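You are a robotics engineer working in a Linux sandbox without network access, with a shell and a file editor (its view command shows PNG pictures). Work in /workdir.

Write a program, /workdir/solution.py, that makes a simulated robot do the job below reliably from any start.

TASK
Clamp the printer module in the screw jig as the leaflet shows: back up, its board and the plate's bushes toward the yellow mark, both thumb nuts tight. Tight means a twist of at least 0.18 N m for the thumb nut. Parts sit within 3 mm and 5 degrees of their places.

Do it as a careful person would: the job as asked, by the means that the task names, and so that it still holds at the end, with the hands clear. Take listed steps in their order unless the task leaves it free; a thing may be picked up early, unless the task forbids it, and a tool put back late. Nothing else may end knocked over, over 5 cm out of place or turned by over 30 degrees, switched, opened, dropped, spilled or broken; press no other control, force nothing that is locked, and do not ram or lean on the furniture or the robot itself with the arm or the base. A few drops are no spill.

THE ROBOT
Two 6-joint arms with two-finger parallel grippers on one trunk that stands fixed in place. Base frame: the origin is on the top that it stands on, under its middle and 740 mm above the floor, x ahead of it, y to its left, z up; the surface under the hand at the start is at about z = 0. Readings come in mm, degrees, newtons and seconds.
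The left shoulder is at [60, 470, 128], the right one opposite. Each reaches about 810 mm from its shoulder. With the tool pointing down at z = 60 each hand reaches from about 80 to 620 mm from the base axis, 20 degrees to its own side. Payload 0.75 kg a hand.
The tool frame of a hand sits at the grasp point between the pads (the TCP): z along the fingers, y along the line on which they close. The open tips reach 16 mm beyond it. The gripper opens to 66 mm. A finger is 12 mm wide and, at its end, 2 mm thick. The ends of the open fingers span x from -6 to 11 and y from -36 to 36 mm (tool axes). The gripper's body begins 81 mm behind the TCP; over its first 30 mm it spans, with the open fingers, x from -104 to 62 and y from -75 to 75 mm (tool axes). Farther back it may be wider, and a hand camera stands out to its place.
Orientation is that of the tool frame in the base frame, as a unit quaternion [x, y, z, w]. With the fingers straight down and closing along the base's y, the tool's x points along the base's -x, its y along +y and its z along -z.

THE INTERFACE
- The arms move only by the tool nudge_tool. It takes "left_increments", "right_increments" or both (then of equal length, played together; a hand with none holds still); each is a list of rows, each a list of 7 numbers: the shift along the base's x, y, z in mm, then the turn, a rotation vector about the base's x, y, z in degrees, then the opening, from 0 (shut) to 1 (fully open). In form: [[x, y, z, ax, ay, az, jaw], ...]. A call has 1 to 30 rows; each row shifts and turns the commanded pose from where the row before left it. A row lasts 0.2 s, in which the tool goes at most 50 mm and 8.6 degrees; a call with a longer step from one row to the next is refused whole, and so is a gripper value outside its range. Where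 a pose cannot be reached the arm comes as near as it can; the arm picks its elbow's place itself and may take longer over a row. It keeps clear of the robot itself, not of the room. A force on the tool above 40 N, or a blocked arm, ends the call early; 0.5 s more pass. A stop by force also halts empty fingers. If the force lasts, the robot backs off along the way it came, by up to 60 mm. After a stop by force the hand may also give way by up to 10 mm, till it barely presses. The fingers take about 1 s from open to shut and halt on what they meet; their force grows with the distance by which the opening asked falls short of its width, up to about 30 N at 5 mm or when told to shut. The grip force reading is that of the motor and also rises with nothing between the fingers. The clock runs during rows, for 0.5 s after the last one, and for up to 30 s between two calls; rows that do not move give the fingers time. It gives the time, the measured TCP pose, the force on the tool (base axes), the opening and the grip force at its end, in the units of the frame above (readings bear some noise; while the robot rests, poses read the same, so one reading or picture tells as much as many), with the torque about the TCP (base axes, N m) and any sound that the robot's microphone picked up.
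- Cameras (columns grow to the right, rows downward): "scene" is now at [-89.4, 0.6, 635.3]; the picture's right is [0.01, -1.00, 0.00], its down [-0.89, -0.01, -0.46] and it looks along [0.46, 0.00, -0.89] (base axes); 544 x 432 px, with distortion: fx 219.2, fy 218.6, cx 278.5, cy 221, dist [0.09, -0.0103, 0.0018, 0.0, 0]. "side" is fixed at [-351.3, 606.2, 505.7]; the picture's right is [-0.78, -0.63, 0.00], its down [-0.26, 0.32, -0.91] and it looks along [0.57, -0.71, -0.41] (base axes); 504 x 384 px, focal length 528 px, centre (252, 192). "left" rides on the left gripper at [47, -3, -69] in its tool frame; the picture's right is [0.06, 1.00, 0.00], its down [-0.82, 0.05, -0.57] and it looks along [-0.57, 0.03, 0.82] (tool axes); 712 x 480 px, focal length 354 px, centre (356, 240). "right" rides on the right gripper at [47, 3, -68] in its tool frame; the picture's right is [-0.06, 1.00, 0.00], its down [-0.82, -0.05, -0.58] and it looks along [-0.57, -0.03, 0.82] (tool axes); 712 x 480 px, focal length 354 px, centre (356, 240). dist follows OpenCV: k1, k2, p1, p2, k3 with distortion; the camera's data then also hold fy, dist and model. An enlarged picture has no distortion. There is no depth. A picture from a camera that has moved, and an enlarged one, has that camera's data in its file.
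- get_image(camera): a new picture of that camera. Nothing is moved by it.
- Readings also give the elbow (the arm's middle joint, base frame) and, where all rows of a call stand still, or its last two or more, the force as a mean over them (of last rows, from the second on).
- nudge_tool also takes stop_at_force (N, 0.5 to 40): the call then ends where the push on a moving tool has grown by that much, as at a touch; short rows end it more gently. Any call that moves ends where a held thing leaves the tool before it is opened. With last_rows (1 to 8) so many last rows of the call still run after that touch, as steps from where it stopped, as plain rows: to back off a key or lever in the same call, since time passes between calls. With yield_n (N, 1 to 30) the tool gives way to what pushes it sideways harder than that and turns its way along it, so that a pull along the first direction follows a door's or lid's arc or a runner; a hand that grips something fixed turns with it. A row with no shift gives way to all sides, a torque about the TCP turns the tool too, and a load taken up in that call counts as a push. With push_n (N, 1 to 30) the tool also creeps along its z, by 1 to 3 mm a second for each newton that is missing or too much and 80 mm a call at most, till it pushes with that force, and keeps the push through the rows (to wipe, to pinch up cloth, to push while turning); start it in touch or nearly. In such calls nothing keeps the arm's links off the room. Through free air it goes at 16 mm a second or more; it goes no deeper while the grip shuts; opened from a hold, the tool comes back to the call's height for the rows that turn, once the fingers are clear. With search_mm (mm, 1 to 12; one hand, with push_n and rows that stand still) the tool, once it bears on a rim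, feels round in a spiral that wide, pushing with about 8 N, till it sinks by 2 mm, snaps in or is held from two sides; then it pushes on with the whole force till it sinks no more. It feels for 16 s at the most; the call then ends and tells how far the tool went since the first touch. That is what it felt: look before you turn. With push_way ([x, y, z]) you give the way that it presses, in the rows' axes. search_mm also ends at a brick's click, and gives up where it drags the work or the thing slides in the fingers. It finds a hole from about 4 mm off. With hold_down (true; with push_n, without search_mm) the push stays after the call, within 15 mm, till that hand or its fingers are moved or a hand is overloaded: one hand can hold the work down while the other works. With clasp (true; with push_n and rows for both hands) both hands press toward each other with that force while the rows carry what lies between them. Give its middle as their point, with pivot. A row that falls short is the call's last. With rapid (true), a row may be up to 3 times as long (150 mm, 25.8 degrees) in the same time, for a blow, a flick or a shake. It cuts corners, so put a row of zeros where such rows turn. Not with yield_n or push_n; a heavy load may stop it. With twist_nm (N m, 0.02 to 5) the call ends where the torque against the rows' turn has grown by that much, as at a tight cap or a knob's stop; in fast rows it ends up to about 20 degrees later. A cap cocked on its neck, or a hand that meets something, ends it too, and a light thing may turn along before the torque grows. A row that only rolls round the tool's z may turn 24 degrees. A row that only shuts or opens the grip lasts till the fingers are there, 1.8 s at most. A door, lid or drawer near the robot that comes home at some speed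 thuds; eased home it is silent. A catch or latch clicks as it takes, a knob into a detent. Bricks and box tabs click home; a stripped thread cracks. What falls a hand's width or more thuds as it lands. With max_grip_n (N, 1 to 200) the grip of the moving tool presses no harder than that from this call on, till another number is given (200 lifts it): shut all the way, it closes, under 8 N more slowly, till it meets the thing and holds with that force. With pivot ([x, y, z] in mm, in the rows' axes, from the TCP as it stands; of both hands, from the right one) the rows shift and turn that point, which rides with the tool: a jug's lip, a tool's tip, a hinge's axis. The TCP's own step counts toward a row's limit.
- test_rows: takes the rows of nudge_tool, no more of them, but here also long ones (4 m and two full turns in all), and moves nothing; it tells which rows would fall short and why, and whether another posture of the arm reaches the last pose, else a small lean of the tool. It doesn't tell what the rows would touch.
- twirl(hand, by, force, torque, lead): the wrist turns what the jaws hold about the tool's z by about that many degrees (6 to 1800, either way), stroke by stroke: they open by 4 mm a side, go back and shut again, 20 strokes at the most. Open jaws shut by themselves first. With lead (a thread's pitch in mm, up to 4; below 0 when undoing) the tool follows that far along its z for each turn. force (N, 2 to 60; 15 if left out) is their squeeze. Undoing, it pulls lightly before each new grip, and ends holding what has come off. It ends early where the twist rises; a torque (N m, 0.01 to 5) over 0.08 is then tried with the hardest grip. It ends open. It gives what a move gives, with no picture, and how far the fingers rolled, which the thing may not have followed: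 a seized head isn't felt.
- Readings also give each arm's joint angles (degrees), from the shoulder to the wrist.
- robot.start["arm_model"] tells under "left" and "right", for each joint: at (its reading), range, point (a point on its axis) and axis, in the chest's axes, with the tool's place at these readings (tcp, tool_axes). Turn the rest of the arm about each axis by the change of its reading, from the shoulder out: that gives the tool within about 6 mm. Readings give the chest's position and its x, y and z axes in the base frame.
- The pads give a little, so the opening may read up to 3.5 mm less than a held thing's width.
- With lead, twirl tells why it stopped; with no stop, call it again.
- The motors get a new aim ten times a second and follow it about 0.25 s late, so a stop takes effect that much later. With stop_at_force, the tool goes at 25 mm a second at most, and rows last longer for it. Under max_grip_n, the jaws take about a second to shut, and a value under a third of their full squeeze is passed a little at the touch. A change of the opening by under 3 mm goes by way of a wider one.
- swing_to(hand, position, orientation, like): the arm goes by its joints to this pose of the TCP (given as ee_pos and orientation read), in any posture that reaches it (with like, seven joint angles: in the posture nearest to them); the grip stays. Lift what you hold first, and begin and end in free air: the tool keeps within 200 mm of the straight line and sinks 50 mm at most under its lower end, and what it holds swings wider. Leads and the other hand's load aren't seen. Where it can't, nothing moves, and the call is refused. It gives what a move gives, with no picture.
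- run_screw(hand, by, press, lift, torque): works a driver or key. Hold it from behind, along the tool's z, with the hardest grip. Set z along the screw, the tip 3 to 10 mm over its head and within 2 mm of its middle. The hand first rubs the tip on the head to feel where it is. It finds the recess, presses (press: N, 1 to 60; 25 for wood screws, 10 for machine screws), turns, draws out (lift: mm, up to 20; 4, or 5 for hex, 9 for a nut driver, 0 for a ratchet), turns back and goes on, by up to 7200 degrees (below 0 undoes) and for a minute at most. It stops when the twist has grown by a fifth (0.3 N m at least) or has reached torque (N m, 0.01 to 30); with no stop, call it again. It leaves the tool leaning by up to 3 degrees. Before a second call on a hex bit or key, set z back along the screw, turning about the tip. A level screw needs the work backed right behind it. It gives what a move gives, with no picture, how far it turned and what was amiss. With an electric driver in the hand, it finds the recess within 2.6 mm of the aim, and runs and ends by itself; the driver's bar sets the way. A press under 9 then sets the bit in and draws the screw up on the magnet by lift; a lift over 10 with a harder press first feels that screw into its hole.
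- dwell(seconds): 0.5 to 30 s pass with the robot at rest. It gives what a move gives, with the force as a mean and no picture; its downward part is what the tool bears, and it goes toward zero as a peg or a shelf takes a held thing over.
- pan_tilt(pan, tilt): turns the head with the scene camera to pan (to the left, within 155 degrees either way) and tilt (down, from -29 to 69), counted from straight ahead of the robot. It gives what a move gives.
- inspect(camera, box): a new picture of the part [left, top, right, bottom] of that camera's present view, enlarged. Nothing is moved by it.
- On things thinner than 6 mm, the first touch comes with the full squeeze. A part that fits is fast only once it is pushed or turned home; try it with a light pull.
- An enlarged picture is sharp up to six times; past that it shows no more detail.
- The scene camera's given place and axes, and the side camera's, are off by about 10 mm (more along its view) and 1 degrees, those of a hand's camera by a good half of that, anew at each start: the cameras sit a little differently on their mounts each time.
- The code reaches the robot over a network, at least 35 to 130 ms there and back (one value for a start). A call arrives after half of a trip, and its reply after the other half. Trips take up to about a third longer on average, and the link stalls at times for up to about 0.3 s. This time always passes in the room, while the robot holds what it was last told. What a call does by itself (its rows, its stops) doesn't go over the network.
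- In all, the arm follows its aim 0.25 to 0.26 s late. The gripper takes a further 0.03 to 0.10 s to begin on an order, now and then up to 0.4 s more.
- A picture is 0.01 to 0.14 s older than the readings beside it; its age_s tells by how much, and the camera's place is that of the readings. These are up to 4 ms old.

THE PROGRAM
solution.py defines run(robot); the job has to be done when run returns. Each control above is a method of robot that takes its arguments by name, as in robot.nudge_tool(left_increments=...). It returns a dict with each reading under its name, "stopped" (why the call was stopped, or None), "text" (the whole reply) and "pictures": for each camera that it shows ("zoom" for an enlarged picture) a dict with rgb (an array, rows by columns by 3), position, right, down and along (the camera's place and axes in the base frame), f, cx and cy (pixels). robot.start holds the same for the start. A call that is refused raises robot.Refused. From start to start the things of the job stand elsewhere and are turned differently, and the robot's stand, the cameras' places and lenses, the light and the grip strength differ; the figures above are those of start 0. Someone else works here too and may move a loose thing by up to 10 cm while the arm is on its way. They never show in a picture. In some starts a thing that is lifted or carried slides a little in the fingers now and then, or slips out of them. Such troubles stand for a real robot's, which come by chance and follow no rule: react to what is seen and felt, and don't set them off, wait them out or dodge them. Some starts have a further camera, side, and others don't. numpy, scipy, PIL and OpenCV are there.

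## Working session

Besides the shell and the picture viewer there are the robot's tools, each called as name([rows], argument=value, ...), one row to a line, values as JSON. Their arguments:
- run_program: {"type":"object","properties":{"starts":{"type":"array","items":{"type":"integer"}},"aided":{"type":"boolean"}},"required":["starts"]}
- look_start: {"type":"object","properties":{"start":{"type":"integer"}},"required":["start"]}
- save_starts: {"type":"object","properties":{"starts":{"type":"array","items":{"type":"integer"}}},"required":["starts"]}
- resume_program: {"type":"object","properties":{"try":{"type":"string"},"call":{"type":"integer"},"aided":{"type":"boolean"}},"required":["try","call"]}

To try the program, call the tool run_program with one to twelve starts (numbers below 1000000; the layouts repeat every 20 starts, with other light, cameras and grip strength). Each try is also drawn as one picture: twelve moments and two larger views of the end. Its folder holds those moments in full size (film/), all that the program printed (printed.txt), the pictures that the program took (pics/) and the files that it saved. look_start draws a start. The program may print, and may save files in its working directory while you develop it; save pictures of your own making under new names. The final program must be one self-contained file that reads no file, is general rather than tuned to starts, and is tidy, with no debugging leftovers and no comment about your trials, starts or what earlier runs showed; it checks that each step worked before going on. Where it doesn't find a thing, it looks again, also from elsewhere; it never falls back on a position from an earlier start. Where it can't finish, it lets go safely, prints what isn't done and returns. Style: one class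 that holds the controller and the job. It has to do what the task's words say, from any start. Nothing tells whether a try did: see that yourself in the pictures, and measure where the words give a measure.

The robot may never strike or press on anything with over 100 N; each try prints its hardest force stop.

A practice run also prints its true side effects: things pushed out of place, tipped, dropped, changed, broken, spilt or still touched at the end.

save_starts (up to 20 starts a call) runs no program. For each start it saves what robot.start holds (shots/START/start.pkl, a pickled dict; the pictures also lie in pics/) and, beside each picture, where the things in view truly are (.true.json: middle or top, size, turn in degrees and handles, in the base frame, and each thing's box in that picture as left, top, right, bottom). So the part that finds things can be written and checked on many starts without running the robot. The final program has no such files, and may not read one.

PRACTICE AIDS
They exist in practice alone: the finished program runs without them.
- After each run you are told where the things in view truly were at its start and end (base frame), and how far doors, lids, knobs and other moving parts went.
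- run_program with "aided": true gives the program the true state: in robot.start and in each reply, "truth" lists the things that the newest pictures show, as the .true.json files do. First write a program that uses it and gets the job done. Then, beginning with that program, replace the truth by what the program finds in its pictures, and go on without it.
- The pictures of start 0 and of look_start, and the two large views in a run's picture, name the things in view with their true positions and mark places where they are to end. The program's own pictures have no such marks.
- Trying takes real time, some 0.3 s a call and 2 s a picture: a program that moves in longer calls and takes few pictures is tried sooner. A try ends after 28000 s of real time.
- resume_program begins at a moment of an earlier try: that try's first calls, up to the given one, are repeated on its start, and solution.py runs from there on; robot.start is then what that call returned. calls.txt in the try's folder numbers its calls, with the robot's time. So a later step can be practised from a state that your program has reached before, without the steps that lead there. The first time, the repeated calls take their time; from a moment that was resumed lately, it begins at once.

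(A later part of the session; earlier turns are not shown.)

run_program(starts=[0,1,2,3,4,5], aided=true)

```text
start 0: the program ran to its end; ended at 540 s after 338 calls; force stops 0; side effects: none; picture: runs/013_start0/film.png
truly, at the start (base frame, mm): module nest middle [175.0, 164.0, 11.0], turned -137.0 degrees; bare printer module middle [300.0, 241.0, 16.0], turned 87.0 degrees; guide plate middle [329.0, -197.0, 11.0], turned -39.0 degrees; thumb nut middle [115.0, -110.0, 8.0], turned 167.0 degrees; thumb nut middle [367.0, -41.0, 8.0], turned 12.0 degrees; screw jig leaflet middle [531.0, 17.0, 133.0], turned -91.0 degrees; solder reel middle [465.0, -410.0, 15.0], turned 130.0 degrees; top case middle [265.0, 500.0, 16.0], turned -88.0 degrees; pink display cloth middle [544.0, 438.0, 20.0]
truly, at the end (base frame, mm): module nest middle [265.0, 10.0, 23.0], turned -90.0 degrees; bare printer module middle [267.0, 10.0, 33.0], turned 90.0 degrees; guide plate middle [272.0, 10.0, 60.0], turned -90.0 degrees; thumb nut middle [265.0, 68.0, 63.0], turned -150.0 degrees; thumb nut middle [265.0, -48.0, 63.0], turned 93.0 degrees; solder reel middle [465.0, -410.0, 15.0], turned 130.0 degrees; top case middle [265.0, 500.0, 16.0], turned -88.0 degrees; pink display cloth middle [544.0, 438.0, 20.0]; solder reel middle [495.0, -500.0, 15.0], turned 90.0 degrees; printer cover middle [415.0, 610.0, 18.0], turned -86.0 degrees; solder reel middle [575.0, -440.0, 15.0], turned 170.0 degrees; display middle [315.0, 625.0, 5.0], turned -93.0 degrees; keypad middle [220.0, 625.0, 7.0], turned -85.0 degrees; screw jig leaflet middle [531.0, 17.0, 133.0], turned -91.0 degrees
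4 -0.15  0.06  0.    0.07] 
[310|489]   see nut 2 l sup 0.63 n 94 sur 0.39 [-0.08 -0.11  0.14  0.07 -0.15 -0.01] 
[310|489]   regrip [ 0.05 -0.14  1.89  0.07 -0.06 -0.01] [-2.56  2.72 -1.92  1.2   0.7  -0.01]
[311|491]     step l 4.2 left [ 1.76  0.83  0.49  0.29 -0.35 -0.06] lag [ 0.25 -0.22 -0.89 -0.32  0.57  0.46] F [-5.7, 13.3, -2.4]
[313|493] grip left 0 -> 26.1 30.6
[316|501] grip left 41 -> 41.2 0.1
[318|505]   see jig l sup 0.97 n 72 sur 0.32 [-0.03 -0.14 -0.03 -0.03  0.07  0.14] 
[318|505]   see plate l sup 0.83 n 143 sur 0.43 [-0.05  0.17  0.38  0.05 -0.15  0.14] 
[318|505]   see nut 2 l sup 0.53 n 83 sur 0.22 [ 0.04 -0.03 -0.01 -0.06 -0.11 -0.  ] BAD
[318|505]   nut unseen
[318|505]   regrip [ 0.05 -0.15  1.06  0.07 -0.07 -0.01] [-0.74  2.13 -0.28  0.75  0.51 -0.  ]
[319|506]     step l 2.3 left [ 0.37 -0.43  0.24  0.2  -0.56 -0.21] lag [ 0.13 -0.22 -0.87 -0.5   0.43  0.1 ] F [-6.0, 12.8, -1.8]
[321|509] grip left 0 -> 26.6 30.1
[324|516] grip left 41 -> 41.2 0.1
[326|520]   see jig l sup 1.0 n 72 sur 0.11 [ 0.05 -0.08  0.03 -0.01 -0.02 -0.06] 
[326|520]   see plate l sup 0.86 n 144 sur 0.36 [ 0.03 -0.2  -0.1   0.05 -0.01 -0.15] 
[326|520]   see nut 2 l sup 0.56 n 78 sur 0.27 [-0.04 -0.1   0.03 -0.   -0.12 -0.  ] 
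[326|520]   regrip [ 0.05 -0.16  0.23  0.07 -0.09 -0.01] [-1.35  2.13 -2.8   0.72 -0.1   0.  ]
[327|522]     step l 3.8 left [ 1.09 -1.96  1.96 -0.13 -0.06 -0.28] lag [ 0.27 -0.08 -0.46 -0.47  0.79  0.22] F [1.4, -1.8, 3.5]
[328|523]     step l 3.0 left [ 1.53 -1.76  1.64 -0.21 -0.14  0.05] lag [ 0.21 -0.1  -1.32 -0.51  0.62 -0.14] F [-5.7, 12.6, -0.6]
[329|524]     step l 2.9 left [ 1.38 -0.95  0.66 -0.13 -0.06  0.05] lag [ 0.11 -0.09 -1.26 -0.51  0.58 -0.19] F [-5.1, 12.3, -2.3]
[331|527] grip left 0 -> 26.4 30.5
[332|530] STOPPED stopped in row 15 (left hand): the torque grew by the amount asked; the commanded pose is now the measured one
[333|532]   twist -0.37 -0.23
[335|534] grip left 48 -> 48.3 0.1
[336|536]     step l 20.0 left [ -1.71   4.46 -13.02   1.74   0.77  -0.05] lag [ 0.02 -1.66 -0.27 -0.07  0.47 -0.92] F [-0.5, 0.5, -6.7]
[337|536] swing left [ 0.24  0.26 -0.4  -0.09  0.07  0.08]
[338|540]     step l 335.0 left [ 0.96 -0.9  -3.45  0.02  0.42 -0.24] lag [-0.1  -1.67 -0.89  0.22  0.26  0.2 ] F [-0.3, -1.0, -7.9]
[338|540] left offsets [-1.85 -0.29  0.61  2.68  2.98 -1.4 ] mount [ 1.18  3.29 10.81  0.23  0.73 -0.04]
[338|540] right offsets [-1.31 -1.42  1.45  5.17 -1.22  2.2 ] mount [ 1.28 -3.65  1.3   0.16 -0.02  0.36]

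start 1: the program ran to its end; ended at 787 s after 419 calls; force stops 0; side effects: none; picture: runs/013_start1/film.png
truly, at the start (base frame, mm): module nest middle [388.0, 226.0, 11.0], turned 57.0 degrees; bare printer module middle [431.0, 55.0, 16.0], turned 58.0 degrees; guide plate middle [379.0, -269.0, 11.0], turned -32.0 degrees; thumb nut middle [201.0, -122.0, 8.0], turned -144.0 degrees; thumb nut middle [405.0, -81.0, 8.0], turned -44.0 degrees; screw jig leaflet middle [607.0, -62.0, 133.0], turned -92.0 degrees; top case middle [315.0, 400.0, 16.0], turned -88.0 degrees; pink display cloth middle [594.0, 338.0, 20.0]
truly, at the end (base frame, mm): module nest middle [315.0, -90.0, 23.0], turned -90.0 degrees; bare printer module middle [424.0, 63.0, 28.0], turned 61.0 degrees; guide plate middle [379.0, -269.0, 11.0], turned -32.0 degrees; thumb nut middle [201.0, -122.0, 8.0], turned -144.0 degrees; thumb nut middle [405.0, -81.0, 8.0], turned -44.0 degrees; top case middle [315.0, 400.0, 16.0], turned -88.0 degrees; display middle [365.0, 525.0, 5.0], turned -93.0 degrees; printer cover middle [465.0, 510.0, 18.0], turned -86.0 degrees; keypad middle [270.0, 525.0, 7.0], turned -85.0 degrees; solder reel middle [515.0, -510.0, 15.0], turned 130.0 degrees; pink display cloth middle [594.0, 338.0, 20.0]; bottom case middle [345.0, 660.0, 25.0], turned -90.0 degrees; solder reel middle [545.0, -600.0, 15.0], turned 90.0 degrees; solder reel middle [625.0, -540.0, 15.0], turned 170.0 degrees; terminal leaflet middle [639.0, 660.0, 133.0], turned -90.0 degrees; screw jig leaflet middle [607.0, -62.0, 133.0], turned -92.0 degrees
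   0.23] 
[384|686]   see nut 2 s sup 0.97 n 54 sur 0.34 [-3.92  0.94 -0.06 -0.01  0.01 -0.  ] 
[384|686] checkpoint 
[387|698]   see module s sup 0.59 n 46 sur 0.51 [ 2.98  5.27 -0.01 -0.02 -0.03 -0.25] 
[391|698]   see plate s sup 0.85 n 236 sur 0.83 [ 2.97  0.55  0.47  0.    0.13 -2.94] 
[392|698]   see nut 1 s sup 0.92 n 52 sur 0.24 [-2.53  0.78 -0.07 -0.   -0.    0.45] 
[393|698]   see nut 2 s sup 0.97 n 54 sur 0.34 [-3.86  0.87 -0.06 -0.01  0.01  0.02] 
[393|698] PLAN module [428.99  68.15  -0.  ] left cost 0.09 grasp [-3.4  2.3 25. ] [ 1. -0. -0.] to None [177.   0.   0.] 41.2s
[394|729]     step l 302.7 left [ 0.63  1.09 -1.21  0.03 -0.25 -0.13] lag [ 0.23 -0.93  0.41 -0.23 -0.42 -0.46] F [-15.6, 15.4, -6.3]
[395|729]   see module l sup 0.17 n 16 sur 2.02 [-28.08  12.17   7.27   0.41   1.29  -2.85] BAD
[395|729] TROUBLE the module is not where it was
[397|732] grip left 66 -> 66.0 0.1
[398|737]     step l 302.0 left [-1.11  0.26  0.28  0.1   0.24  0.09] lag [-0.13 -1.77  0.04 -0.06  0.44  0.25] F [9.9, -4.3, 2.7]
[401|738]   see module s sup 0.58 n 45 sur 0.73 [ 5.57  6.7  -0.    0.   -0.03 -0.28] 
[405|738]   see plate s sup 0.85 n 236 sur 0.82 [ 3.02  0.5   0.47 -0.    0.12 -2.95] 
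[406|738]   see nut 1 s sup 0.92 n 52 sur 0.23 [-2.49  0.76 -0.07 -0.   -0.    0.11] 
[407|738]   see nut 2 s sup 0.95 n 53 sur 0.33 [-3.82  0.82 -0.05 -0.01  0.01 -0.02] 
[407|738] checkpoint 
[410|750]   see module s sup 0.59 n 46 sur 0.49 [ 2.93  5.07 -0.01 -0.02 -0.02 -0.3 ] 
[414|750]   see plate s sup 0.85 n 236 sur 0.82 [ 3.07  0.48  0.46  0.    0.12 -2.96] 
[415|750]   see nut 1 s sup 0.92 n 52 sur 0.23 [-2.45  0.71 -0.07 -0.   -0.    0.2 ] 
[416|750]   see nut 2 s sup 0.95 n 53 sur 0.33 [-3.76  0.79 -0.06 -0.    0.01  0.02] 
[416|750] PLAN module [429.13  68.02  -0.  ] left cost 0.09 grasp [-3.4  2.3 25. ] [ 1. -0. -0.] to None [177.   0.   0.] 39.9s
[417|781]     step l 303.1 left [ 0.11  0.41 -1.98 -0.07 -0.03  0.21] lag [ 0.21 -0.93  0.46 -0.02 -0.38 -0.18] F [-14.9, 15.7, -5.7]
[418|781]   see module l sup 0.16 n 15 sur 1.59 [-23.06  11.14   4.31   0.65   1.1   -2.06] BAD
[418|781] TROUBLE the module is not where it was
[419|787]     step l 302.3 left [-2.41  0.54 -0.06  0.1   0.25 -0.12] lag [-0.08 -2.02  0.34  0.12  0.37  0.13] F [9.2, -4.3, 2.5]
[419|787] left offsets [ 0.07 -0.88  0.59  3.79 -0.62  2.75] mount [-1.13  3.21 -4.55 -0.16  0.02  0.4 ]
[419|787] right offsets [ 1.61 -0.91  1.32 -1.82 -1.39  3.65] mount [-4.84  0.9   1.8   0.11 -0.5  -0.38]

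start 2: the program ran to its end; ended at 622 s after 369 calls; force stops 0; side effects: none; picture: runs/013_start2/film.png
truly, at the start (base frame, mm): module nest middle [55.0, 201.0, 11.0], turned 148.0 degrees; bare printer module middle [323.0, 233.0, 16.0], turned 100.0 degrees; guide plate middle [327.0, -245.0, 11.0], turned 131.0 degrees; thumb nut middle [193.0, -153.0, 8.0], turned 117.0 degrees; thumb nut middle [321.0, -146.0, 8.0], turned -91.0 degrees; screw jig leaflet middle [580.0, -19.0, 133.0], turned -91.0 degrees; solder reel middle [465.0, -410.0, 15.0], turned 130.0 degrees; solder reel middle [575.0, -440.0, 15.0], turned 170.0 degrees; solder reel middle [495.0, -500.0, 15.0], turned 90.0 degrees; pink display cloth middle [544.0, 438.0, 20.0]
truly, at the end (base frame, mm): module nest middle [265.0, 10.0, 23.0], turned 90.0 degrees; bare printer module middle [267.0, 8.0, 33.0], turned 90.0 degrees; guide plate middle [272.0, 10.0, 60.0], turned -90.0 degrees; thumb nut middle [265.0, 68.0, 63.0], turned 164.0 degrees; thumb nut middle [265.0, -48.0, 63.0], turned -5.0 degrees; solder reel middle [465.0, -410.0, 15.0], turned 130.0 degrees; top case middle [265.0, 500.0, 16.0], turned -88.0 degrees; solder reel middle [495.0, -500.0, 15.0], turned 90.0 degrees; pink display cloth middle [544.0, 438.0, 20.0]; solder reel middle [575.0, -440.0, 15.0], turned 170.0 degrees; printer cover middle [415.0, 610.0, 18.0], turned -86.0 degrees; display middle [315.0, 625.0, 5.0], turned -93.0 degrees; keypad middle [220.0, 625.0, 7.0], turned -85.0 degrees
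 l sup 0.96 n 118 sur 0.56 [ 0.49  0.12  0.2  -0.14  0.1   0.01] 
[338|556]   see plate l sup 0.86 n 190 sur 0.78 [-0.08 -0.08 -0.13 -0.06 -0.39 -0.02] 
[338|556]   see nut 1 l sup 0.71 n 80 sur 0.3 [ 0.09 -0.05 -0.05 -0.05 -0.14 -0.01] 
[338|556]   regrip [ 0.09 -0.02  2.1  -0.04 -0.04 -0.  ] [ 0.23  0.64 -0.07  0.6   0.08 -0.  ]
[340|558] grip left 0 -> 26.3 20.9
[343|566] grip left 41 -> 41.4 0.1
[345|570]   see jig l sup 0.98 n 120 sur 0.54 [-0.09  0.31  0.1  -0.11  0.21  0.12] 
[345|570]   see plate l sup 0.86 n 195 sur 0.58 [-0.07 -0.17 -0.22 -0.04 -0.21  0.  ] 
[345|570]   see nut 1 l sup 0.7 n 84 sur 0.4 [ 0.13  0.09 -0.15 -0.13 -0.09 -0.  ] 
[345|570]   regrip [ 0.11 -0.01  1.21 -0.06 -0.05 -0.  ] [-1.48  0.5   0.77  0.8   0.56 -0.  ]
[347|573] grip left 0 -> 26.4 21.2
[350|581] grip left 41 -> 41.4 0.0
[352|585]   see jig l sup 0.99 n 119 sur 0.41 [ 0.12  0.09 -0.02 -0.15  0.13  0.02] 
[352|585]   see plate l sup 0.83 n 192 sur 0.61 [ 0.   -0.2  -0.12  0.04 -0.26 -0.07] 
[352|585]   see nut 1 l sup 0.69 n 86 sur 0.27 [ 0.04 -0.   -0.   -0.05 -0.15 -0.02] 
[352|585]   regrip [ 0.12 -0.    0.38 -0.07 -0.07 -0.  ] [-0.92  0.02  2.17  1.07  0.6  -0.01]
[354|588] grip left 0 -> 26.4 20.9
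[357|596] grip left 41 -> 41.6 0.1
[359|599]   see jig l sup 0.98 n 108 sur 0.55 [ 0.62  0.16  0.76  0.13 -0.13  0.09] 
[359|599]   see plate l sup 0.85 n 200 sur 0.77 [-0.15 -0.35 -0.35 -0.05 -0.09 -0.16] 
[359|599]   see nut 1 l sup 0.65 n 80 sur 0.41 [ 0.17  0.08 -0.14 -0.14 -0.04 -0.  ] 
[359|599]   regrip [ 0.15  0.   -0.49 -0.09 -0.07 -0.  ] [-1.3   0.58  2.86  1.76  0.73 -0.01]
[360|601]     step l 3.2 left [ 1.57 -1.02  0.27  0.27  0.18 -0.32] lag [ 0.06 -0.08 -1.24 -0.24  1.    0.07] F [-5.7, 11.3, -1.3]
[362|604] grip left 0 -> 26.6 21.1
[363|610] STOPPED stopped in row 19 (left hand): the torque grew by the amount asked; the commanded pose is now the measured one
[364|611]   twist -0.22 -1.07
[366|614] grip left 48 -> 48.0 0.2
[367|615]     step l 20.0 left [ -1.05   2.93 -10.84   1.13   0.41  -1.44] lag [-0.02 -1.93  0.34  0.   -0.1  -1.29] F [-0.7, -1.5, -6.1]
[368|616] swing left [ 0.43  0.32 -0.21 -0.05  0.1   0.  ]
[369|622]     step l 326.4 left [ 1.96 -0.12 -2.1   0.17  0.51 -0.04] lag [-0.25 -1.41 -0.85  0.05  0.58  0.33] F [3.5, -3.3, -2.6]
[369|622] left offsets [ 0.41  0.57 -0.82 -2.36  2.06  2.31] mount [-1.25 -1.93  2.03  0.07 -0.06  0.09]
[369|622] right offsets [ 0.39 -0.72  0.61  1.15 -1.5  -1.12] mount [ 0.57  0.77  7.19 -0.53 -0.35  0.22]

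start 3: the program ran to its end; ended at 578 s after 354 calls; force stops 0; side effects: none; picture: runs/013_start3/film.png
truly, at the start (base frame, mm): module nest middle [124.0, 164.0, 11.0], turned 31.0 degrees; bare printer module middle [308.0, 234.0, 16.0], turned 98.0 degrees; guide plate middle [371.0, -293.0, 11.0], turned -91.0 degrees; thumb nut middle [367.0, -37.0, 8.0], turned 35.0 degrees; thumb nut middle [302.0, -234.0, 8.0], turned -59.0 degrees; solder reel middle [465.0, -410.0, 15.0], turned 130.0 degrees; screw jig leaflet middle [547.0, 16.0, 133.0], turned -94.0 degrees; solder reel middle [575.0, -440.0, 15.0], turned 170.0 degrees; solder reel middle [495.0, -500.0, 15.0], turned 90.0 degrees
truly, at the end (base frame, mm): module nest middle [265.0, 10.0, 23.0], turned 90.0 degrees; bare printer module middle [267.0, 10.0, 33.0], turned 90.0 degrees; guide plate middle [272.0, 10.0, 60.0], turned -90.0 degrees; thumb nut middle [265.0, 68.0, 63.0], turned 141.0 degrees; thumb nut middle [265.0, -48.0, 63.0], turned 47.0 degrees; solder reel middle [465.0, -410.0, 15.0], turned 130.0 degrees; top case middle [265.0, 500.0, 16.0], turned -88.0 degrees; solder reel middle [495.0, -500.0, 15.0], turned 90.0 degrees; pink display cloth middle [544.0, 438.0, 20.0]; printer cover middle [415.0, 610.0, 18.0], turned -86.0 degrees; solder reel middle [575.0, -440.0, 15.0], turned 170.0 degrees; display middle [315.0, 625.0, 5.0], turned -93.0 degrees; keypad middle [220.0, 625.0, 7.0], turned -85.0 degrees; screw jig leaflet middle [547.0, 16.0, 133.0], turned -94.0 degrees; bottom case middle [295.0, 760.0, 25.0], turned -90.0 degrees
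ft 41 -> 41.2 0.1
[327|528]   see jig l sup 1.0 n 120 sur 0.61 [ 0.02  0.16 -0.39  0.03  0.29  0.05] 
[327|528]   see plate l sup 0.93 n 171 sur 0.82 [-0.04 -0.05  0.37 -0.02 -0.31 -0.15] 
[327|528]   see nut 1 l sup 0.78 n 78 sur 0.39 [-0.07 -0.24  0.01 -0.01  0.02 -0.  ] 
[327|528]   regrip [ 0.03 -0.12  1.66 -0.01  0.06 -0.  ] [-3.49  2.71 -0.29  1.31  0.91 -0.01]
[328|529]     step l 4.4 left [ 1.05  0.76 -0.29  0.63 -0.06 -1.06] lag [ 0.22  0.14 -0.76 -0.15  0.5   0.03] F [-3.8, 8.9, 0.8]
[330|532] grip left 0 -> 26.4 33.1
[333|540] grip left 41 -> 41.4 0.1
[335|544]   see jig l sup 1.0 n 82 sur 0.68 [ 0.15  0.02 -0.31 -0.1   0.32  0.01] 
[335|544]   see plate l sup 0.95 n 139 sur 0.77 [-0.13 -0.14  0.32 -0.07 -0.22 -0.2 ] 
[335|544]   see nut 1 l sup 0.78 n 76 sur 0.28 [-0.05 -0.17 -0.02 -0.01  0.   -0.01] 
[335|544]   regrip [ 0.04 -0.13  0.84 -0.01  0.07 -0.  ] [-1.73  2.35 -1.25  1.19  0.52 -0.01]
[336|545]     step l 3.2 left [-0.79  1.13 -0.36  0.7   0.36 -0.49] lag [ 0.25  0.2  -0.82 -0.26  0.86 -0.03] F [-4.1, 8.8, 0.5]
[338|548] grip left 0 -> 26.2 33.1
[341|556] grip left 41 -> 41.3 0.0
[343|560]   see jig l sup 1.0 n 76 sur 0.82 [ 0.17  0.1   0.22 -0.13  0.29  0.27] 
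[343|560]   see plate l sup 0.89 n 177 sur 1.08 [ 0.16 -0.18  0.58 -0.06 -0.44 -0.09] 
[343|560]   see nut 1 l sup 0.68 n 69 sur 0.25 [-0.02  0.06 -0.11 -0.08  0.05 -0.01] 
[343|560]   regrip [ 0.04 -0.14 -0.08 -0.02  0.08 -0.  ] [-1.19  2.26  0.36  0.97  0.68 -0.01]
[344|561]     step l 2.6 left [ 1.14  0.09  0.46  0.3  -0.11  0.09] lag [-0.03  0.18 -0.92 -0.1   0.51  0.05] F [-6.3, 11.3, -2.0]
[346|564] grip left 0 -> 26.5 32.6
[347|567] STOPPED stopped in row 13 (left hand): the torque grew by the amount asked; the commanded pose is now the measured one
[348|568]   twist -0.41 -0.47
[350|570] grip left 48 -> 47.9 0.0
[351|572]     step l 20.0 left [ -0.99   2.84 -10.06   1.24   0.62  -0.86] lag [ 0.03 -1.58 -0.19 -0.    0.17 -1.41] F [-0.3, -0.2, -7.2]
[352|573] swing left [-0.29  0.41 -0.3  -0.05 -0.1  -0.  ]
[353|574]     step l 6.5 left [ 0.46 -0.67  0.6  -0.15 -0.06  0.02] lag [ 0.11 -2.55 -0.78  0.14  0.18  0.16] F [0.6, -0.5, -7.5]
[354|578]     step l 333.7 left [-0.27  0.03 -2.11 -0.07  0.25  0.47] lag [-0.11 -1.82 -0.39 -0.11  0.    0.28] F [1.1, -1.9, -6.0]
[354|578] left offsets [-0.22 -0.25 -0.14  1.08 -1.13 -1.24] mount [-1.83  7.47 -8.82  0.13 -0.06  0.16]
[354|578] right offsets [ 0.4  -0.32  0.75 -0.87 -2.17  2.71] mount [ 1.94  2.62 -1.5   0.04  0.18 -0.01]

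start 4: the program ran to its end; ended at 545 s after 334 calls; force stops 0; side effects: none; picture: runs/013_start4/film.png
truly, at the start (base frame, mm): module nest middle [246.0, 227.0, 11.0], turned 58.0 degrees; bare printer module middle [436.0, 131.0, 16.0], turned 85.0 degrees; guide plate middle [184.0, -243.0, 11.0], turned 66.0 degrees; thumb nut middle [430.0, -131.0, 8.0], turned 49.0 degrees; thumb nut middle [354.0, -232.0, 8.0], turned -166.0 degrees; screw jig leaflet middle [608.0, -111.0, 133.0], turned -90.0 degrees; top case middle [315.0, 400.0, 16.0], turned -88.0 degrees; pink display cloth middle [594.0, 338.0, 20.0]
truly, at the end (base frame, mm): module nest middle [315.0, -90.0, 23.0], turned -90.0 degrees; bare printer module middle [318.0, -92.0, 33.0], turned 90.0 degrees; guide plate middle [322.0, -90.0, 60.0], turned -90.0 degrees; thumb nut middle [315.0, -32.0, 63.0], turned 155.0 degrees; thumb nut middle [315.0, -148.0, 63.0], turned -67.0 degrees; top case middle [315.0, 400.0, 16.0], turned -88.0 degrees; display middle [365.0, 525.0, 5.0], turned -93.0 degrees; keypad middle [270.0, 525.0, 7.0], turned -85.0 degrees; printer cover middle [465.0, 510.0, 18.0], turned -86.0 degrees; solder reel middle [515.0, -510.0, 15.0], turned 130.0 degrees; pink display cloth middle [594.0, 338.0, 20.0]; bottom case middle [345.0, 660.0, 25.0], turned -90.0 degrees; solder reel middle [545.0, -600.0, 15.0], turned 90.0 degrees; screw jig leaflet middle [608.0, -111.0, 133.0], turned -90.0 degrees; solder reel middle [625.0, -540.0, 15.0], turned 170.0 degrees; terminal leaflet middle [638.0, 660.0, 133.0], turned -90.0 degrees
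.1
[307|492]   see jig r sup 0.93 n 210 sur 0.37 [-0.14  0.32  0.02  0.17  0.02 -0.04] 
[307|492]   see plate r sup 0.45 n 29 sur 0.75 [ 0.02 -0.28 -0.09  0.05 -0.01  0.33] BAD
[307|492]   see nut 1 r sup 0.74 n 80 sur 0.18 [-0.11 -0.02 -0.04 -0.02  0.01 -0.02] 
[307|492]   regrip [-0.28 -0.03  0.86 -0.02 -0.09 -0.01] [-1.86  0.9  -0.79 -0.17  0.3  -0.  ]
[308|494]     step r 2.2 left [ 0.48 -0.19 -0.98 -0.14  0.19 -0.03] lag [ 0.01 -0.21 -1.12  0.35  0.56  0.06] F [-2.4, -6.2, 0.1]
[310|497] grip right 0 -> 26.3 23.0
[313|506] grip right 41 -> 41.4 0.1
[315|509]   see jig r sup 0.94 n 224 sur 0.34 [ 0.    0.02 -0.22  0.12  0.03  0.1 ] 
[315|509]   see plate r sup 0.54 n 52 sur 0.96 [ 0.29 -0.48  0.16  0.04  0.09  0.17] BAD
[315|509]   see nut 1 r sup 0.79 n 89 sur 0.44 [-0.27  0.04  0.07  0.04  0.07 -0.02] 
[315|509]   regrip [-0.31 -0.04  0.04 -0.01 -0.09 -0.01] [-1.5  -0.48 -3.77 -0.46  0.47 -0.  ]
[316|511]     step r 4.1 left [-1.06 -1.08 -3.16 -0.43  0.36 -0.36] lag [-0.1  -0.11 -0.44  0.37  0.56 -0.57] F [1.3, 1.6, 3.6]
[317|512]     step r 3.5 left [ 0.99  1.94  1.9   0.22 -0.3   0.47] lag [-0.03 -0.21 -0.53  0.13  0.53 -0.21] F [0.6, 2.8, 3.7]
[318|514]     step r 2.9 left [-0.1   0.84  1.09  0.24  0.06  0.25] lag [ 0.08 -0.33 -1.06 -0.01  0.43 -0.5 ] F [-5.7, -12.1, -1.3]
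[320|516] grip right 0 -> 26.3 22.9
[323|524] grip right 41 -> 41.3 0.0
[325|528]   see jig r sup 0.94 n 226 sur 0.38 [-0.36 -0.1   0.13  0.08  0.08  0.15] 
[325|528]   see plate r sup 0.35 n 22 sur 0.4 [ 0.01  0.2  -0.17  0.01 -0.02  0.  ] BAD
[325|528]   see nut 1 r sup 0.71 n 78 sur 0.29 [-0.17  0.02 -0.07  0.02  0.04 -0.01] 
[325|528]   regrip [-0.33 -0.04 -0.85 -0.   -0.08 -0.02] [-1.72  0.13  0.77 -0.21  0.16 -0.  ]
[327|531] grip right 0 -> 26.6 22.9
[328|534] STOPPED stopped in row 12 (right hand): the torque grew by the amount asked; the commanded pose is now the measured one
[329|535]   twist -0.36 -1.22
[331|538] grip right 48 -> 47.5 0.0
[332|540]     step r 20.0 left [ -2.38  -3.47 -13.08  -1.46   0.75  -0.01] lag [-0.11 -1.71 -0.01  0.22  0.2   0.29] F [-0.2, 0.2, -5.9]
[333|540] swing right [ 0.38 -0.11 -0.31  0.02  0.16 -0.  ]
[334|545]     step r 363.5 left [ 0.41  0.08 -2.47 -0.33  0.26  0.07] lag [-0.06 -1.41 -0.83  0.05  0.32  0.13] F [1.2, 1.4, -6.1]
[334|545] left offsets [ 0.12 -0.05  0.11 -1.11  0.97  1.66] mount [-2.73  5.45 -2.76 -0.25  0.34  0.1 ]
[334|545] right offsets [ 0.14  0.45 -0.67  0.01  0.3  -0.36] mount [ 5.77  3.28 -6.32 -0.7   0.01 -0.15]

start 5: the program ran to its end; ended at 118 s after 92 calls; force stops 0; side effects: none; picture: runs/013_start5/film.png
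truly, at the start (base frame, mm): module nest middle [224.0, 147.0, 11.0], turned 37.0 degrees; bare printer module middle [437.0, 140.0, 16.0], turned 76.0 degrees; guide plate middle [419.0, -169.0, 11.0], turned 114.0 degrees; thumb nut middle [444.0, 44.0, 8.0], turned -86.0 degrees; thumb nut middle [322.0, -150.0, 8.0], turned -79.0 degrees; screw jig leaflet middle [617.0, 38.0, 133.0], turned -92.0 degrees; solder reel middle [515.0, -410.0, 15.0], turned 130.0 degrees; top case middle [315.0, 500.0, 16.0], turned -88.0 degrees
truly, at the end (base frame, mm): module nest middle [264.0, 137.0, 17.0], turned 34.0 degrees; bare printer module middle [437.0, 140.0, 16.0], turned 76.0 degrees; guide plate middle [419.0, -169.0, 11.0], turned 114.0 degrees; thumb nut middle [444.0, 44.0, 8.0], turned -86.0 degrees; thumb nut middle [322.0, -150.0, 8.0], turned -79.0 degrees; top case middle [315.0, 500.0, 16.0], turned -88.0 degrees; solder reel middle [515.0, -410.0, 15.0], turned 130.0 degrees; solder reel middle [545.0, -500.0, 15.0], turned 90.0 degrees; pink display cloth middle [594.0, 438.0, 20.0]; display middle [365.0, 625.0, 5.0], turned -93.0 degrees; keypad middle [270.0, 625.0, 7.0], turned -85.0 degrees; printer cover middle [465.0, 610.0, 18.0], turned -86.0 degrees; solder reel middle [625.0, -440.0, 15.0], turned 170.0 degrees; bottom case middle [345.0, 760.0, 25.0], turned -90.0 degrees
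LAN nest [232.33 136.51  -0.01] left cost 1.23 grasp [ 43.7  -26.15  23.94] [-0.    0.98  0.21] to jig [ 0.  0. 12.] 1.1s
[40|54]     step l 223.7 left [ 0.35  1.02  0.52 -0.05 -0.12 -0.27] lag [ 0.07 -0.34 -0.67  0.04  0.18 -0.45] F [-5.2, 10.8, -4.7]
[41|54]   see nest l sup 0.95 n 241 sur 1.64 [ 2.17 17.5   1.24  0.65  0.05 -3.35] 
[42|56]     step l 63.0 left [-0.12  0.06 -0.21  0.2   0.07  0.15] lag [ 0.12 -0.07 -0.03 -0.19 -0.05 -0.09] F [1.4, -3.9, 5.8]
[43|56]   see nest l sup 0.95 n 261 sur 0.67 [ 0.15  0.29 -0.51 -0.38  0.24 -0.11] 
[44|58]     step l 40.4 left [-0.77 -0.72  0.86 -0.23  0.24  0.21] lag [-0.16 -0.23 -0.84  0.18 -0.08 -0.2 ] F [-6.5, 8.6, 1.0]
[45|58]   see nest l sup 1.0 n 212 sur 1.39 [-0.12  0.24 -1.36 -0.3  -0.05  0.02] 
[46|59]     step l 8.5 left [-0.75 -1.2  -0.52 -0.02  0.15  0.11] lag [-0.07 -0.   -0.13  0.3  -0.08 -0.07] F [1.4, -2.6, 6.1]
[47|61]     step l 22.6 left [-0.51 -0.4  -2.84  0.03  0.25  0.24] lag [ 0.07  0.28 -0.02  0.42 -0.35  0.23] F [2.3, -1.1, 10.4]
[49|64] grip left 0 -> 11.4 32.9
[50|65]     step l 25.0 left [-0.72 -0.2   0.6   0.02  0.24  0.06] lag [-0.   -2.25 -0.92  0.12  0.48  0.09] F [-0.1, 1.4, -7.1]
[51|65]   see nest l sup 0.98 n 198 sur 1.01 [ 0.71 -0.32 -0.6  -1.11  0.65 -0.2 ] 
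[52|68]     step l 20.0 left [ 0.26 -0.37 -0.06  0.1  -0.05 -0.13] lag [ 0.06 -2.13 -1.02  0.01  0.43  0.07] F [-1.4, 1.4, -8.0]
[53|69]     step l 40.6 left [ 0.08 -0.33 -1.54  0.17  0.03  0.06] lag [ 0.1  -1.95 -0.97 -0.04  0.32  0.2 ] F [-1.2, 0.8, -8.0]
[54|70] STOPPED stopped in row 2 (left hand): the held thing left the tool; the commanded pose is now the measured one
[54|70] TROUBLE the left arm was stopped
[56|73] grip left 32 -> 32.2 0.0
[57|74] swing left [-0.35  0.08 -0.38 -0.05 -0.11 -0.06]
[58|77]     step l 254.7 left [-0.21 -0.57 -1.26 -0.1   0.27 -0.  ] lag [-0.14 -1.39 -0.84  0.01  0.32  0.14] F [-0.9, -1.1, -7.8]
[66|78]   see plate s sup 0.86 n 240 sur 0.56 [-2.94 -3.55  0.24  0.22  0.03  0.46] 
[67|78]   see nut 1 s sup 0.98 n 57 sur 0.19 [-0.31  1.27 -0.14  0.02  0.01 -0.45] 
[68|78]   see nut 2 s sup 0.97 n 55 sur 0.2 [ 0.19 -1.21 -0.1   0.    0.04  0.75] 
[71|88]   see nest s sup 0.53 n 130 sur 0.43 [ 4.69  1.11 -0.14 -0.04 -0.07 -0.72] BAD
[92|110] checkpoint 
[92|110] TROUBLE the nest is nowhere to be seen
[92|110] left offsets [-0.47  0.77 -1.12  0.61 -0.37  2.7 ] mount [ 3.14 -2.27 -1.9   0.47  0.16  0.44]
[92|110] right offsets [-0. -0.  0.  0.  0.  0.] mount [2.18 1.99 6.81 0.19 0.13 0.19]
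```

```bash
cd /workdir; grep -v "  step\|  see .* s sup" runs/013_start1/printed.txt | cut -c1-220 | head -90; grep -h "TROUBLE\|blocked\|placed\|PLAN\|twist\|pulled" runs/013_start[0234]/printed.txt | cut -c1-170
```

```text
[1|2] swing left [  1.38 277.7   30.79   0.     1.49   0.01]
[2|3] swing right [ -32.47 -194.68    8.47   -0.      1.26    0.23]
[11|12] grip left 20 -> 20.0 0.1
[12|12]   see left l sup 0.89 n 204 sur 1.53 [-0.01  1.12  6.37  0.51  0.18 -0.02] 
[13|14] grip left 66 -> 65.7 0.0
[14|14]   see left l sup 0.88 n 210 sur 0.76 [ 0.31  0.03 -0.6   0.21  0.01 -0.1 ] 
[15|16] grip right 20 -> 19.8 0.0
[16|16]   see right r sup 1.0 n 267 sur 1.97 [ 1.59  5.6  -1.87 -0.8  -0.2  -0.2 ] 
[17|18] grip right 66 -> 66.1 0.1
[18|18]   see right r sup 0.9 n 242 sur 1.07 [-0.32  0.    0.84 -0.21 -0.08 -0.02] 
[18|18] checkpoint 
[18|18] PLAN nest [370.37 234.98   0.  ] left cost 1.71 grasp [-43.7  -26.15  23.94] [-0.    0.98  0.21] to jig [ 0.  0. 12.] 1.9s
[20|22]   see nest l sup 0.89 n 164 sur 2.11 [ 17.4  -24.35   1.03  -2.56  -3.07  -3.99] 
[23|25]   see nest l sup 0.96 n 239 sur 2.26 [-1.35 -3.15  0.49  1.99 -1.24  0.12] 
[27|30]   see nest l sup 0.97 n 215 sur 1.71 [ 0.42 -1.16  1.49  0.84 -0.16 -0.04] 
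[33|39] grip left 0 -> 11.5 25.1
[35|40]   see nest l sup 0.74 n 105 sur 1.58 [-1.51 -1.46 -0.33 -0.66 -0.57  0.97] 
[40|52]   see nest l sup 0.84 n 120 sur 0.69 [-0.05 -0.32 -0.41 -0.23 -0.04  0.14] 
[40|52]   see jig l sup 0.98 n 63 sur 2.02 [-0.19  7.65 -2.75  0.27  0.43 -0.18] 
[40|52]   true [('nest', [345.0, -88.0, 89.0], -90.0, 1)] est [332.63 -91.53  76.18] off [-1.35 30.78 64.21 -0.73 -0.11  0.21]
[42|54]   see nest l sup 0.86 n 118 sur 0.45 [-0.07 -0.13 -0.28 -0.23 -0.05 -0.02] 
[42|54]   see jig l sup 0.91 n 104 sur 1.27 [-1.04  1.15 -0.97 -0.2   0.08 -0.3 ] 
[42|54]   true [('nest', [284.0, -117.0, 88.0], -90.0, 1)] est [ 271.88 -120.74   75.65] off [ 27.91 -30.28  63.68  -0.35   0.35  -0.08]
[44|56]   see nest l sup 0.86 n 112 sur 0.26 [-0.01 -0.01 -0.16 -0.18  0.01  0.02] 
[44|56]   see jig l sup 1.0 n 52 sur 0.1 [-0.1   0.02 -0.03 -0.01  0.01 -0.01] 
[44|56]   true [('nest', [315.0, -89.0, 88.0], -91.0, 2)] est [303.11 -92.98  75.44] off [-0.32  0.54 63.47  0.02  0.32 -0.02]
[48|60]   see nest l sup 0.79 n 97 sur 0.22 [ 0.02  0.01 -0.06 -0.15  0.09 -0.04] 
[48|60]   see jig l sup 1.0 n 58 sur 0.34 [ 0.21 -0.44  0.17 -0.02 -0.    0.  ] 
[48|60]   true [('nest', [315.0, -92.0, 68.0], -91.0, 2)] est [302.58 -94.4   54.4 ] off [ 1.08  0.03 42.43  0.04  0.01 -0.22]
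[48|60]     trim [-1.08 -0.04 -4.93 -0.04 -0.01  0.22] [-0.    0.11  0.  ]
[49|62]     trim [-0.9   0.33 -6.1   0.2  -0.    0.12] [-0.13  0.    0.  ]
[50|64]     trim [-0.77  0.04 -6.02  0.07 -0.13  0.23] [-0. -0.  0.]
[50|64]     lower [ 0.78 -0.04 43.51 -0.07  0.13 -0.23] -1.54 [2.2, -6.9, 0.5]
[51|65]     lower [ 0.03 -0.4  37.41 -0.19  0.48 -0.25] 0.04 [-1.9, 6.3, 0.0]
[52|67]     lower [ 0.22 -0.71 34.8  -0.3   0.49 -0.22] 0.25 [-0.9, 3.4, 4.9]
[53|68]     lower [ 0.04 -0.42 34.32 -0.3   0.59 -0.1 ] 0.24 [-2.2, 6.1, 7.0]
[54|69]     lower [ 0.33  0.57 33.98  0.16 -0.12  0.25] -2.77 [4.8, -17.6, 3.5]
[55|71]     lower [ 0.19  0.85 34.08  0.16 -0.13  0.36] 0.37 [-2.1, 1.8, 8.4]
[56|72]     lower [-1.11  0.66 25.6  -0.07  0.56  0.48] 0.01 [2.2, -2.1, 4.0]
[57|74]     lower [-1.42  0.34 22.39 -0.18  0.67  0.64] 0.19 [1.3, -2.8, 3.0]
[58|75]     lower [-1.4   0.24 15.61 -0.39  1.03  0.6 ] -0.12 [-3.9, 14.6, -1.1]
[59|76]     lower [-1.49  0.36 10.82 -0.49  1.26  0.65] -0.1 [-4.0, 11.8, 1.4]
[60|78]     lower [-1.47  0.46  6.64 -0.6   1.5   0.7 ] -0.11 [-1.8, 7.3, 2.0]
[61|79]     lower [-1.72  0.58  2.75 -0.7   1.74  0.63] -0.01 [-1.5, 7.8, 1.8]
[62|80]     lower [-1.3   0.46  0.45 -0.81  1.74  0.65] 0.12 [-1.2, 4.7, 4.6]
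[63|82]     lower [-1.15  0.92 -2.33 -0.92  1.85  0.78] 0.1 [-3.5, 12.9, 3.2]
[64|83]     lower [-1.08  1.02 -2.52 -0.92  1.96  0.78] 0.25 [-4.7, 15.0, 4.7]
[65|85]     lower [-1.08  1.02 -2.52 -0.92  1.96  0.78] 0.53 [-1.3, 3.3, 8.9]
[66|86]     lower [-0.97  1.12 -2.51 -0.92  1.96  0.78] 0.77 [-1.5, 0.8, 11.6]
[67|88]     lower [-0.89  1.28 -2.5  -0.81  1.96  0.78] 1.05 [-5.4, 17.4, 9.3]
[69|90] grip left 32 -> 31.6 0.0
[72|93]   see jig l sup 0.98 n 241 sur 0.73 [-0.32 -0.8  -1.93 -0.3   0.24  0.05] 
[72|93]   see nest l sup 0.96 n 232 sur 1.07 [ 1.06 -1.12 -0.14  0.88 -1.47 -0.91] 
[72|93] placed nest [0.61 0.54 0.77 0.06 0.55 0.11]
[72|93] checkpoint 
[72|93] PLAN module [415.2   51.02  -0.  ] right cost 2.68 grasp [ 2.28  2.3  25.2 ] [ 0.94 -0.   -0.34] to jig [ 0.  -0.5 16.5] 0.5s
[76|108]   see module r sup 0.83 n 69 sur 1.15 [ 2.48 11.7  -3.27  1.66 -0.47  2.28] 
[78|110]   see module r sup 0.77 n 98 sur 2.47 [-2.94  5.19 -0.4  -2.3  -0.38 -0.3 ] 
[80|112]   see module r sup 0.4 n 90 sur 1.36 [-1.33  0.93  0.92 -0.23  0.28 -0.11] BAD
[80|112] TROUBLE the module is not where it was
[82|114] grip right 66 -> 66.1 0.1
[92|125] checkpoint 
[92|125] PLAN module [417.98  52.74  -0.  ] left cost 2.89 grasp [-2.28  2.3  25.2 ] [-0.94  0.   -0.34] to jig [ 0.  -0.5 16.5] 0.8s
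[94|136]   see module l sup 0.91 n 82 sur 1.02 [ 1.65  1.97  5.09  0.5  -0.3  -0.35] 
[96|138]   see module l sup 0.69 n 91 sur 0.66 [-0.57 -0.03 -0.19 -0.12 -0.3  -0.14] 
[98|140]   see module l sup 0.62 n 104 sur 0.68 [ 0.16  0.53  0.16 -0.02 -0.24  0.05] 
[104|148] grip left 0 -> 54.6 25.0
[106|150]   see module l sup 0.18 n 23 sur 0.59 [ 0.23 -0.58  0.01  0.29  0.53 -0.38] BAD
[106|150]   see module l sup 0.3 n 63 sur 2.96 [ 5.72  2.09 10.95  3.72 -0.82 -0.13] BAD
[106|150] TROUBLE the module is not in the hand
[113|161]     lower [-0.36 -1.59  1.22 -0.47  0.12 -0.01] -0.1 [-2.9, 4.6, 8.7]
[114|162]     lower [-0.09 -1.08  1.26 -0.45 -0.04  0.15] 0.37 [-12.3, 10.6, 9.2]
[115|164]     lower [ 0.13 -0.48  1.47 -0.46 -0.04  0.14] 0.65 [-4.4, 6.0, 12.9]
[116|165]     lower [ 0.38 -0.03  1.38 -0.36 -0.1   0.16] 1.05 [-7.0, 6.9, 14.1]
[118|167] grip left 66 -> 66.0 0.1
[127|178] checkpoint 
[127|178] PLAN module [414.08  55.64  -0.  ] left cost 2.98 grasp [-2.28  2.3  25.2 ] [-0.94  0.   -0.34] to jig [ 0.  -0.5 16.5] 0.5s
[129|188]   see module l sup 0.88 n 80 sur 0.35 [ 0.17 -0.7   0.15 -0.12 -0.13 -0.29] 
[131|190]   see module l sup 0.75 n 96 sur 0.66 [-0.1   0.13 -0.54 -0.04 -0.26 -0.24] 
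[133|192]   see module l sup 0.62 n 107 sur 0.62 [-0.05 -0.04 -0.47 -0.07 -0.28 -0.15] 
[138|199] grip left 0 -> 24.5 25.1
[140|201] TROUBLE the module is not in the hand
[142|203] grip left 66 -> 66.0 0.0
[154|213] checkpoint 
[163|223] PLAN module [426.93  70.4   -0.  ] left cost 0.09 grasp [-3.4  2.3 25. ] [ 1. -0. -0.] to None [177.   0.   0.] 36.7s
[165|250]   see module l sup 0.04 n 2 sur 0.2 [ 0.7  -0.73  0.1  -0.08 -0.02  0.06] BAD
[165|250] TROUBLE the module is not where it was
[167|252] grip left 66 -> 66.0 0.1
[177|259] checkpoint 
[186|269] PLAN module [427.17  70.14  -0.  ] left cost 0.09 grasp [-3.4  2.3 25. ] [ 1. -0. -0.] to None [177.   0.   0.] 30.8s
[18|18] PLAN nest [169.33 152.     0.  ] left cost 1.24 grasp [ 43.7  -26.15  23.94] [-0.    0.98  0.21] to jig [ 0.  0. 12.] 1.3s
[24|27] TROUBLE the nest is not where it was
[36|37] PLAN nest [151.79 221.83   0.01] left cost 1.24 grasp [ 43.7  -26.15  23.94] [-0.    0.98  0.21] to jig [ 0.  0. 12.] 1.5s
[77|98] placed nest [-0.03 -0.15 -0.   -0.17  0.71 -0.41]
[77|98] PLAN module [286.66 233.98  -0.  ] left cost 0.01 grasp [ 3.4  2.3 25. ] [-1.  0. -0.] to jig [ 0.  -0.5 16.5] 0.1s
[118|155] placed module [ 0.09 -1.32  0.28 -0.94 -0.03  0.24]
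[118|155] PLAN plate [ 317.72 -208.39    0.  ] right cost 0.08 grasp [ 0.   3.4 26. ] [-0. -1. -0.] to jig [ 0.   0.  49.5] 0.5s
[154|209] placed plate [-0.66 -0.   -0.22 -0.7  -0.59 -0.14]
[154|209] PLAN nut 1 [365.28 -41.24  -0.  ] right cost 1.57 grasp [ 0.  0. 20.] [-0.5  -0.87 -0.  ] to jig [58.   0.  55.5] 1.9s
[184|258]   pulled [  0.35  -0.13   4.12   2.18  -0.78 108.08] [2.7, 9.6, -13.9]
[239|363]   twist -0.37 -1.08
[242|367] PLAN nut 2 [ 114.71 -111.66   -0.  ] left cost 3.49 grasp [ 0.  0. 20.] [-0.5   0.87 -0.  ] to jig [-58.    0.   55.5] 0.7s
[274|421]   pulled [  0.2   -0.46   4.34   0.33  -1.38 109.58] [7.2, -15.0, -7.3]
[333|532]   twist -0.37 -0.23
[27|30] PLAN nest [ 52.03 194.09   0.01] left cost 1.64 grasp [-43.7  -26.15  23.94] [-0.    0.98  0.21] to jig [ 0.  0. 12.] 0.9s
[75|99] placed nest [ 0.45  0.51  0.04  0.38 -0.02  0.16]
[75|99] PLAN module [307.   228.53  -0.  ] left cost 0.01 grasp [ 3.4  2.3 25. ] [-1.  0. -0.] to jig [ 0.  -0.5 16.5] 0.1s
[118|159] placed module [ 1.84 -1.03  0.31 -0.98  0.62  0.54]
[118|159] PLAN plate [ 331.98 -238.83    0.01] right cost 0.68 grasp [ 0.  -3.4 26. ] [-0.  1. -0.] to jig [ 0.   0.  49.5] 0.3s
[156|217] placed plate [-0.16 -0.15 -0.17  0.03  0.04 -0.03]
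[156|217] PLAN nut 2 [ 320.13 -143.76   -0.  ] right cost 1.19 grasp [ 0.  0. 20.] [-0.5  -0.87 -0.  ] to jig [58.   0.  55.5] 2.9s
[190|274]   pulled [ -0.41  -0.6    3.28  -0.71   1.74 112.05] [10.0, 19.8, -6.5]
[244|384]   twist -0.23 -1.05
[253|397] PLAN nut 1 [ 192.09 -152.15   -0.  ] right cost 0.1 grasp [ 0.  0. 20.] [-0.5  -0.87 -0.  ] to None [168. -30.   0.] 25.7s
[279|451] PLAN nut 1 [167.3  -27.85   0.  ] left cost 0.93 grasp [ 0.  0. 20.] [-0.87  0.5  -0.  ] to jig [-58.    0.   55.5] 0.7s
[310|502]   pulled [  0.48  -0.26   2.97  -0.51  -2.49 113.16] [7.9, -14.8, -8.3]
[364|611]   twist -0.22 -1.07
[21|22] PLAN nest [113.75 147.16   0.01] left cost 1.24 grasp [ 43.7  -26.15  23.94] [-0.    0.98  0.21] to jig [ 0.  0. 12.] 1.2s
[61|76] placed nest [-0.08  0.13  0.24  0.12  0.29 -0.06]
[61|76] PLAN module [299.2  227.07   0.  ] left cost 0.01 grasp [ 3.4  2.3 25. ] [-1.  0. -0.] to jig [ 0.  -0.5 16.5] 0.1s
[100|129] placed module [-0.47 -0.93  0.53 -0.54  0.28  0.05]
[100|129] PLAN plate [ 353.37 -300.14   -0.  ] right cost 0.09 grasp [ 0.   3.4 26. ] [-0. -1. -0.] to jig [ 0.   0.  49.5] 0.3s
[140|186] placed plate [-0.54 -0.13 -0.25 -0.23  0.15  0.03]
[140|186] PLAN nut 2 [ 305.41 -235.27   -0.  ] right cost 1.12 grasp [ 0.  0. 20.] [-0.87 -0.5  -0.  ] to jig [58.   0.  55.5] 2.0s
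[170|235]   pulled [ -0.93   0.59   4.04   3.05  -0.5  108.7 ] [7.7, 12.9, -10.0]
[224|339]   twist -0.37 -0.88
[232|349] PLAN nut 1 [370.41 -37.45  -0.  ] right cost 0.1 grasp [ 0.  0. 20.] [-0.5  -0.87 -0.  ] to None [168. -30.   0.] 26.0s
[261|408] PLAN nut 1 [167.87 -31.16   0.  ] left cost 1.24 grasp [ 0.  0. 20.] [ 0.  1. -0.] to jig [-58.    0.   55.5] 0.5s
[292|459]   pulled [  0.04  -0.2    3.19  -2.94  -1.52 110.57] [5.9, -12.5, -8.2]
[348|568]   twist -0.41 -0.47
[18|19] PLAN nest [252.52 237.99   0.  ] left cost 1.76 grasp [-43.7  -26.15  23.94] [-0.    0.98  0.21] to jig [ 0.  0. 12.] 1.5s
[63|81] placed nest [0.37 0.26 0.55 0.33 0.19 0.31]
[63|81] PLAN module [434.73 139.17  -0.  ] left cost 2.42 grasp [-2.28  2.3  25.2 ] [-0.94  0.   -0.34] to jig [ 0.  -0.5 16.5] 0.6s
[108|142] placed module [ 1.4  -0.67  0.59 -1.17 -0.43  0.54]
[108|142] PLAN plate [ 201.43 -240.92    0.01] right cost 0.29 grasp [ 0.   3.4 26. ] [-0. -1. -0.] to jig [ 0.   0.  49.5] 0.5s
[146|205] placed plate [-0.22  0.92 -0.2  -0.51  0.18 -0.02]
[146|205] PLAN nut 2 [ 354.37 -228.15   -0.  ] right cost 1.19 grasp [ 0.  0. 20.] [-0.87 -0.5  -0.  ] to jig [58.   0.  55.5] 2.2s
[179|259]   pulled [ -0.74   0.08   3.16   2.15  -0.72 111.86] [6.4, 9.3, -12.4]
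[234|366]   twist -0.3 -1.42
[239|372] PLAN nut 1 [ 430.25 -127.17   -0.  ] right cost 1.34 grasp [ 0.  0. 20.] [-0.87 -0.5  -0.  ] to jig [-58.    0.   55.5] 0.7s
[273|424]   pulled [ -1.23  -0.1    3.9    2.25  -0.87 111.19] [4.5, 8.2, -13.9]
[329|535]   twist -0.36 -1.22
```

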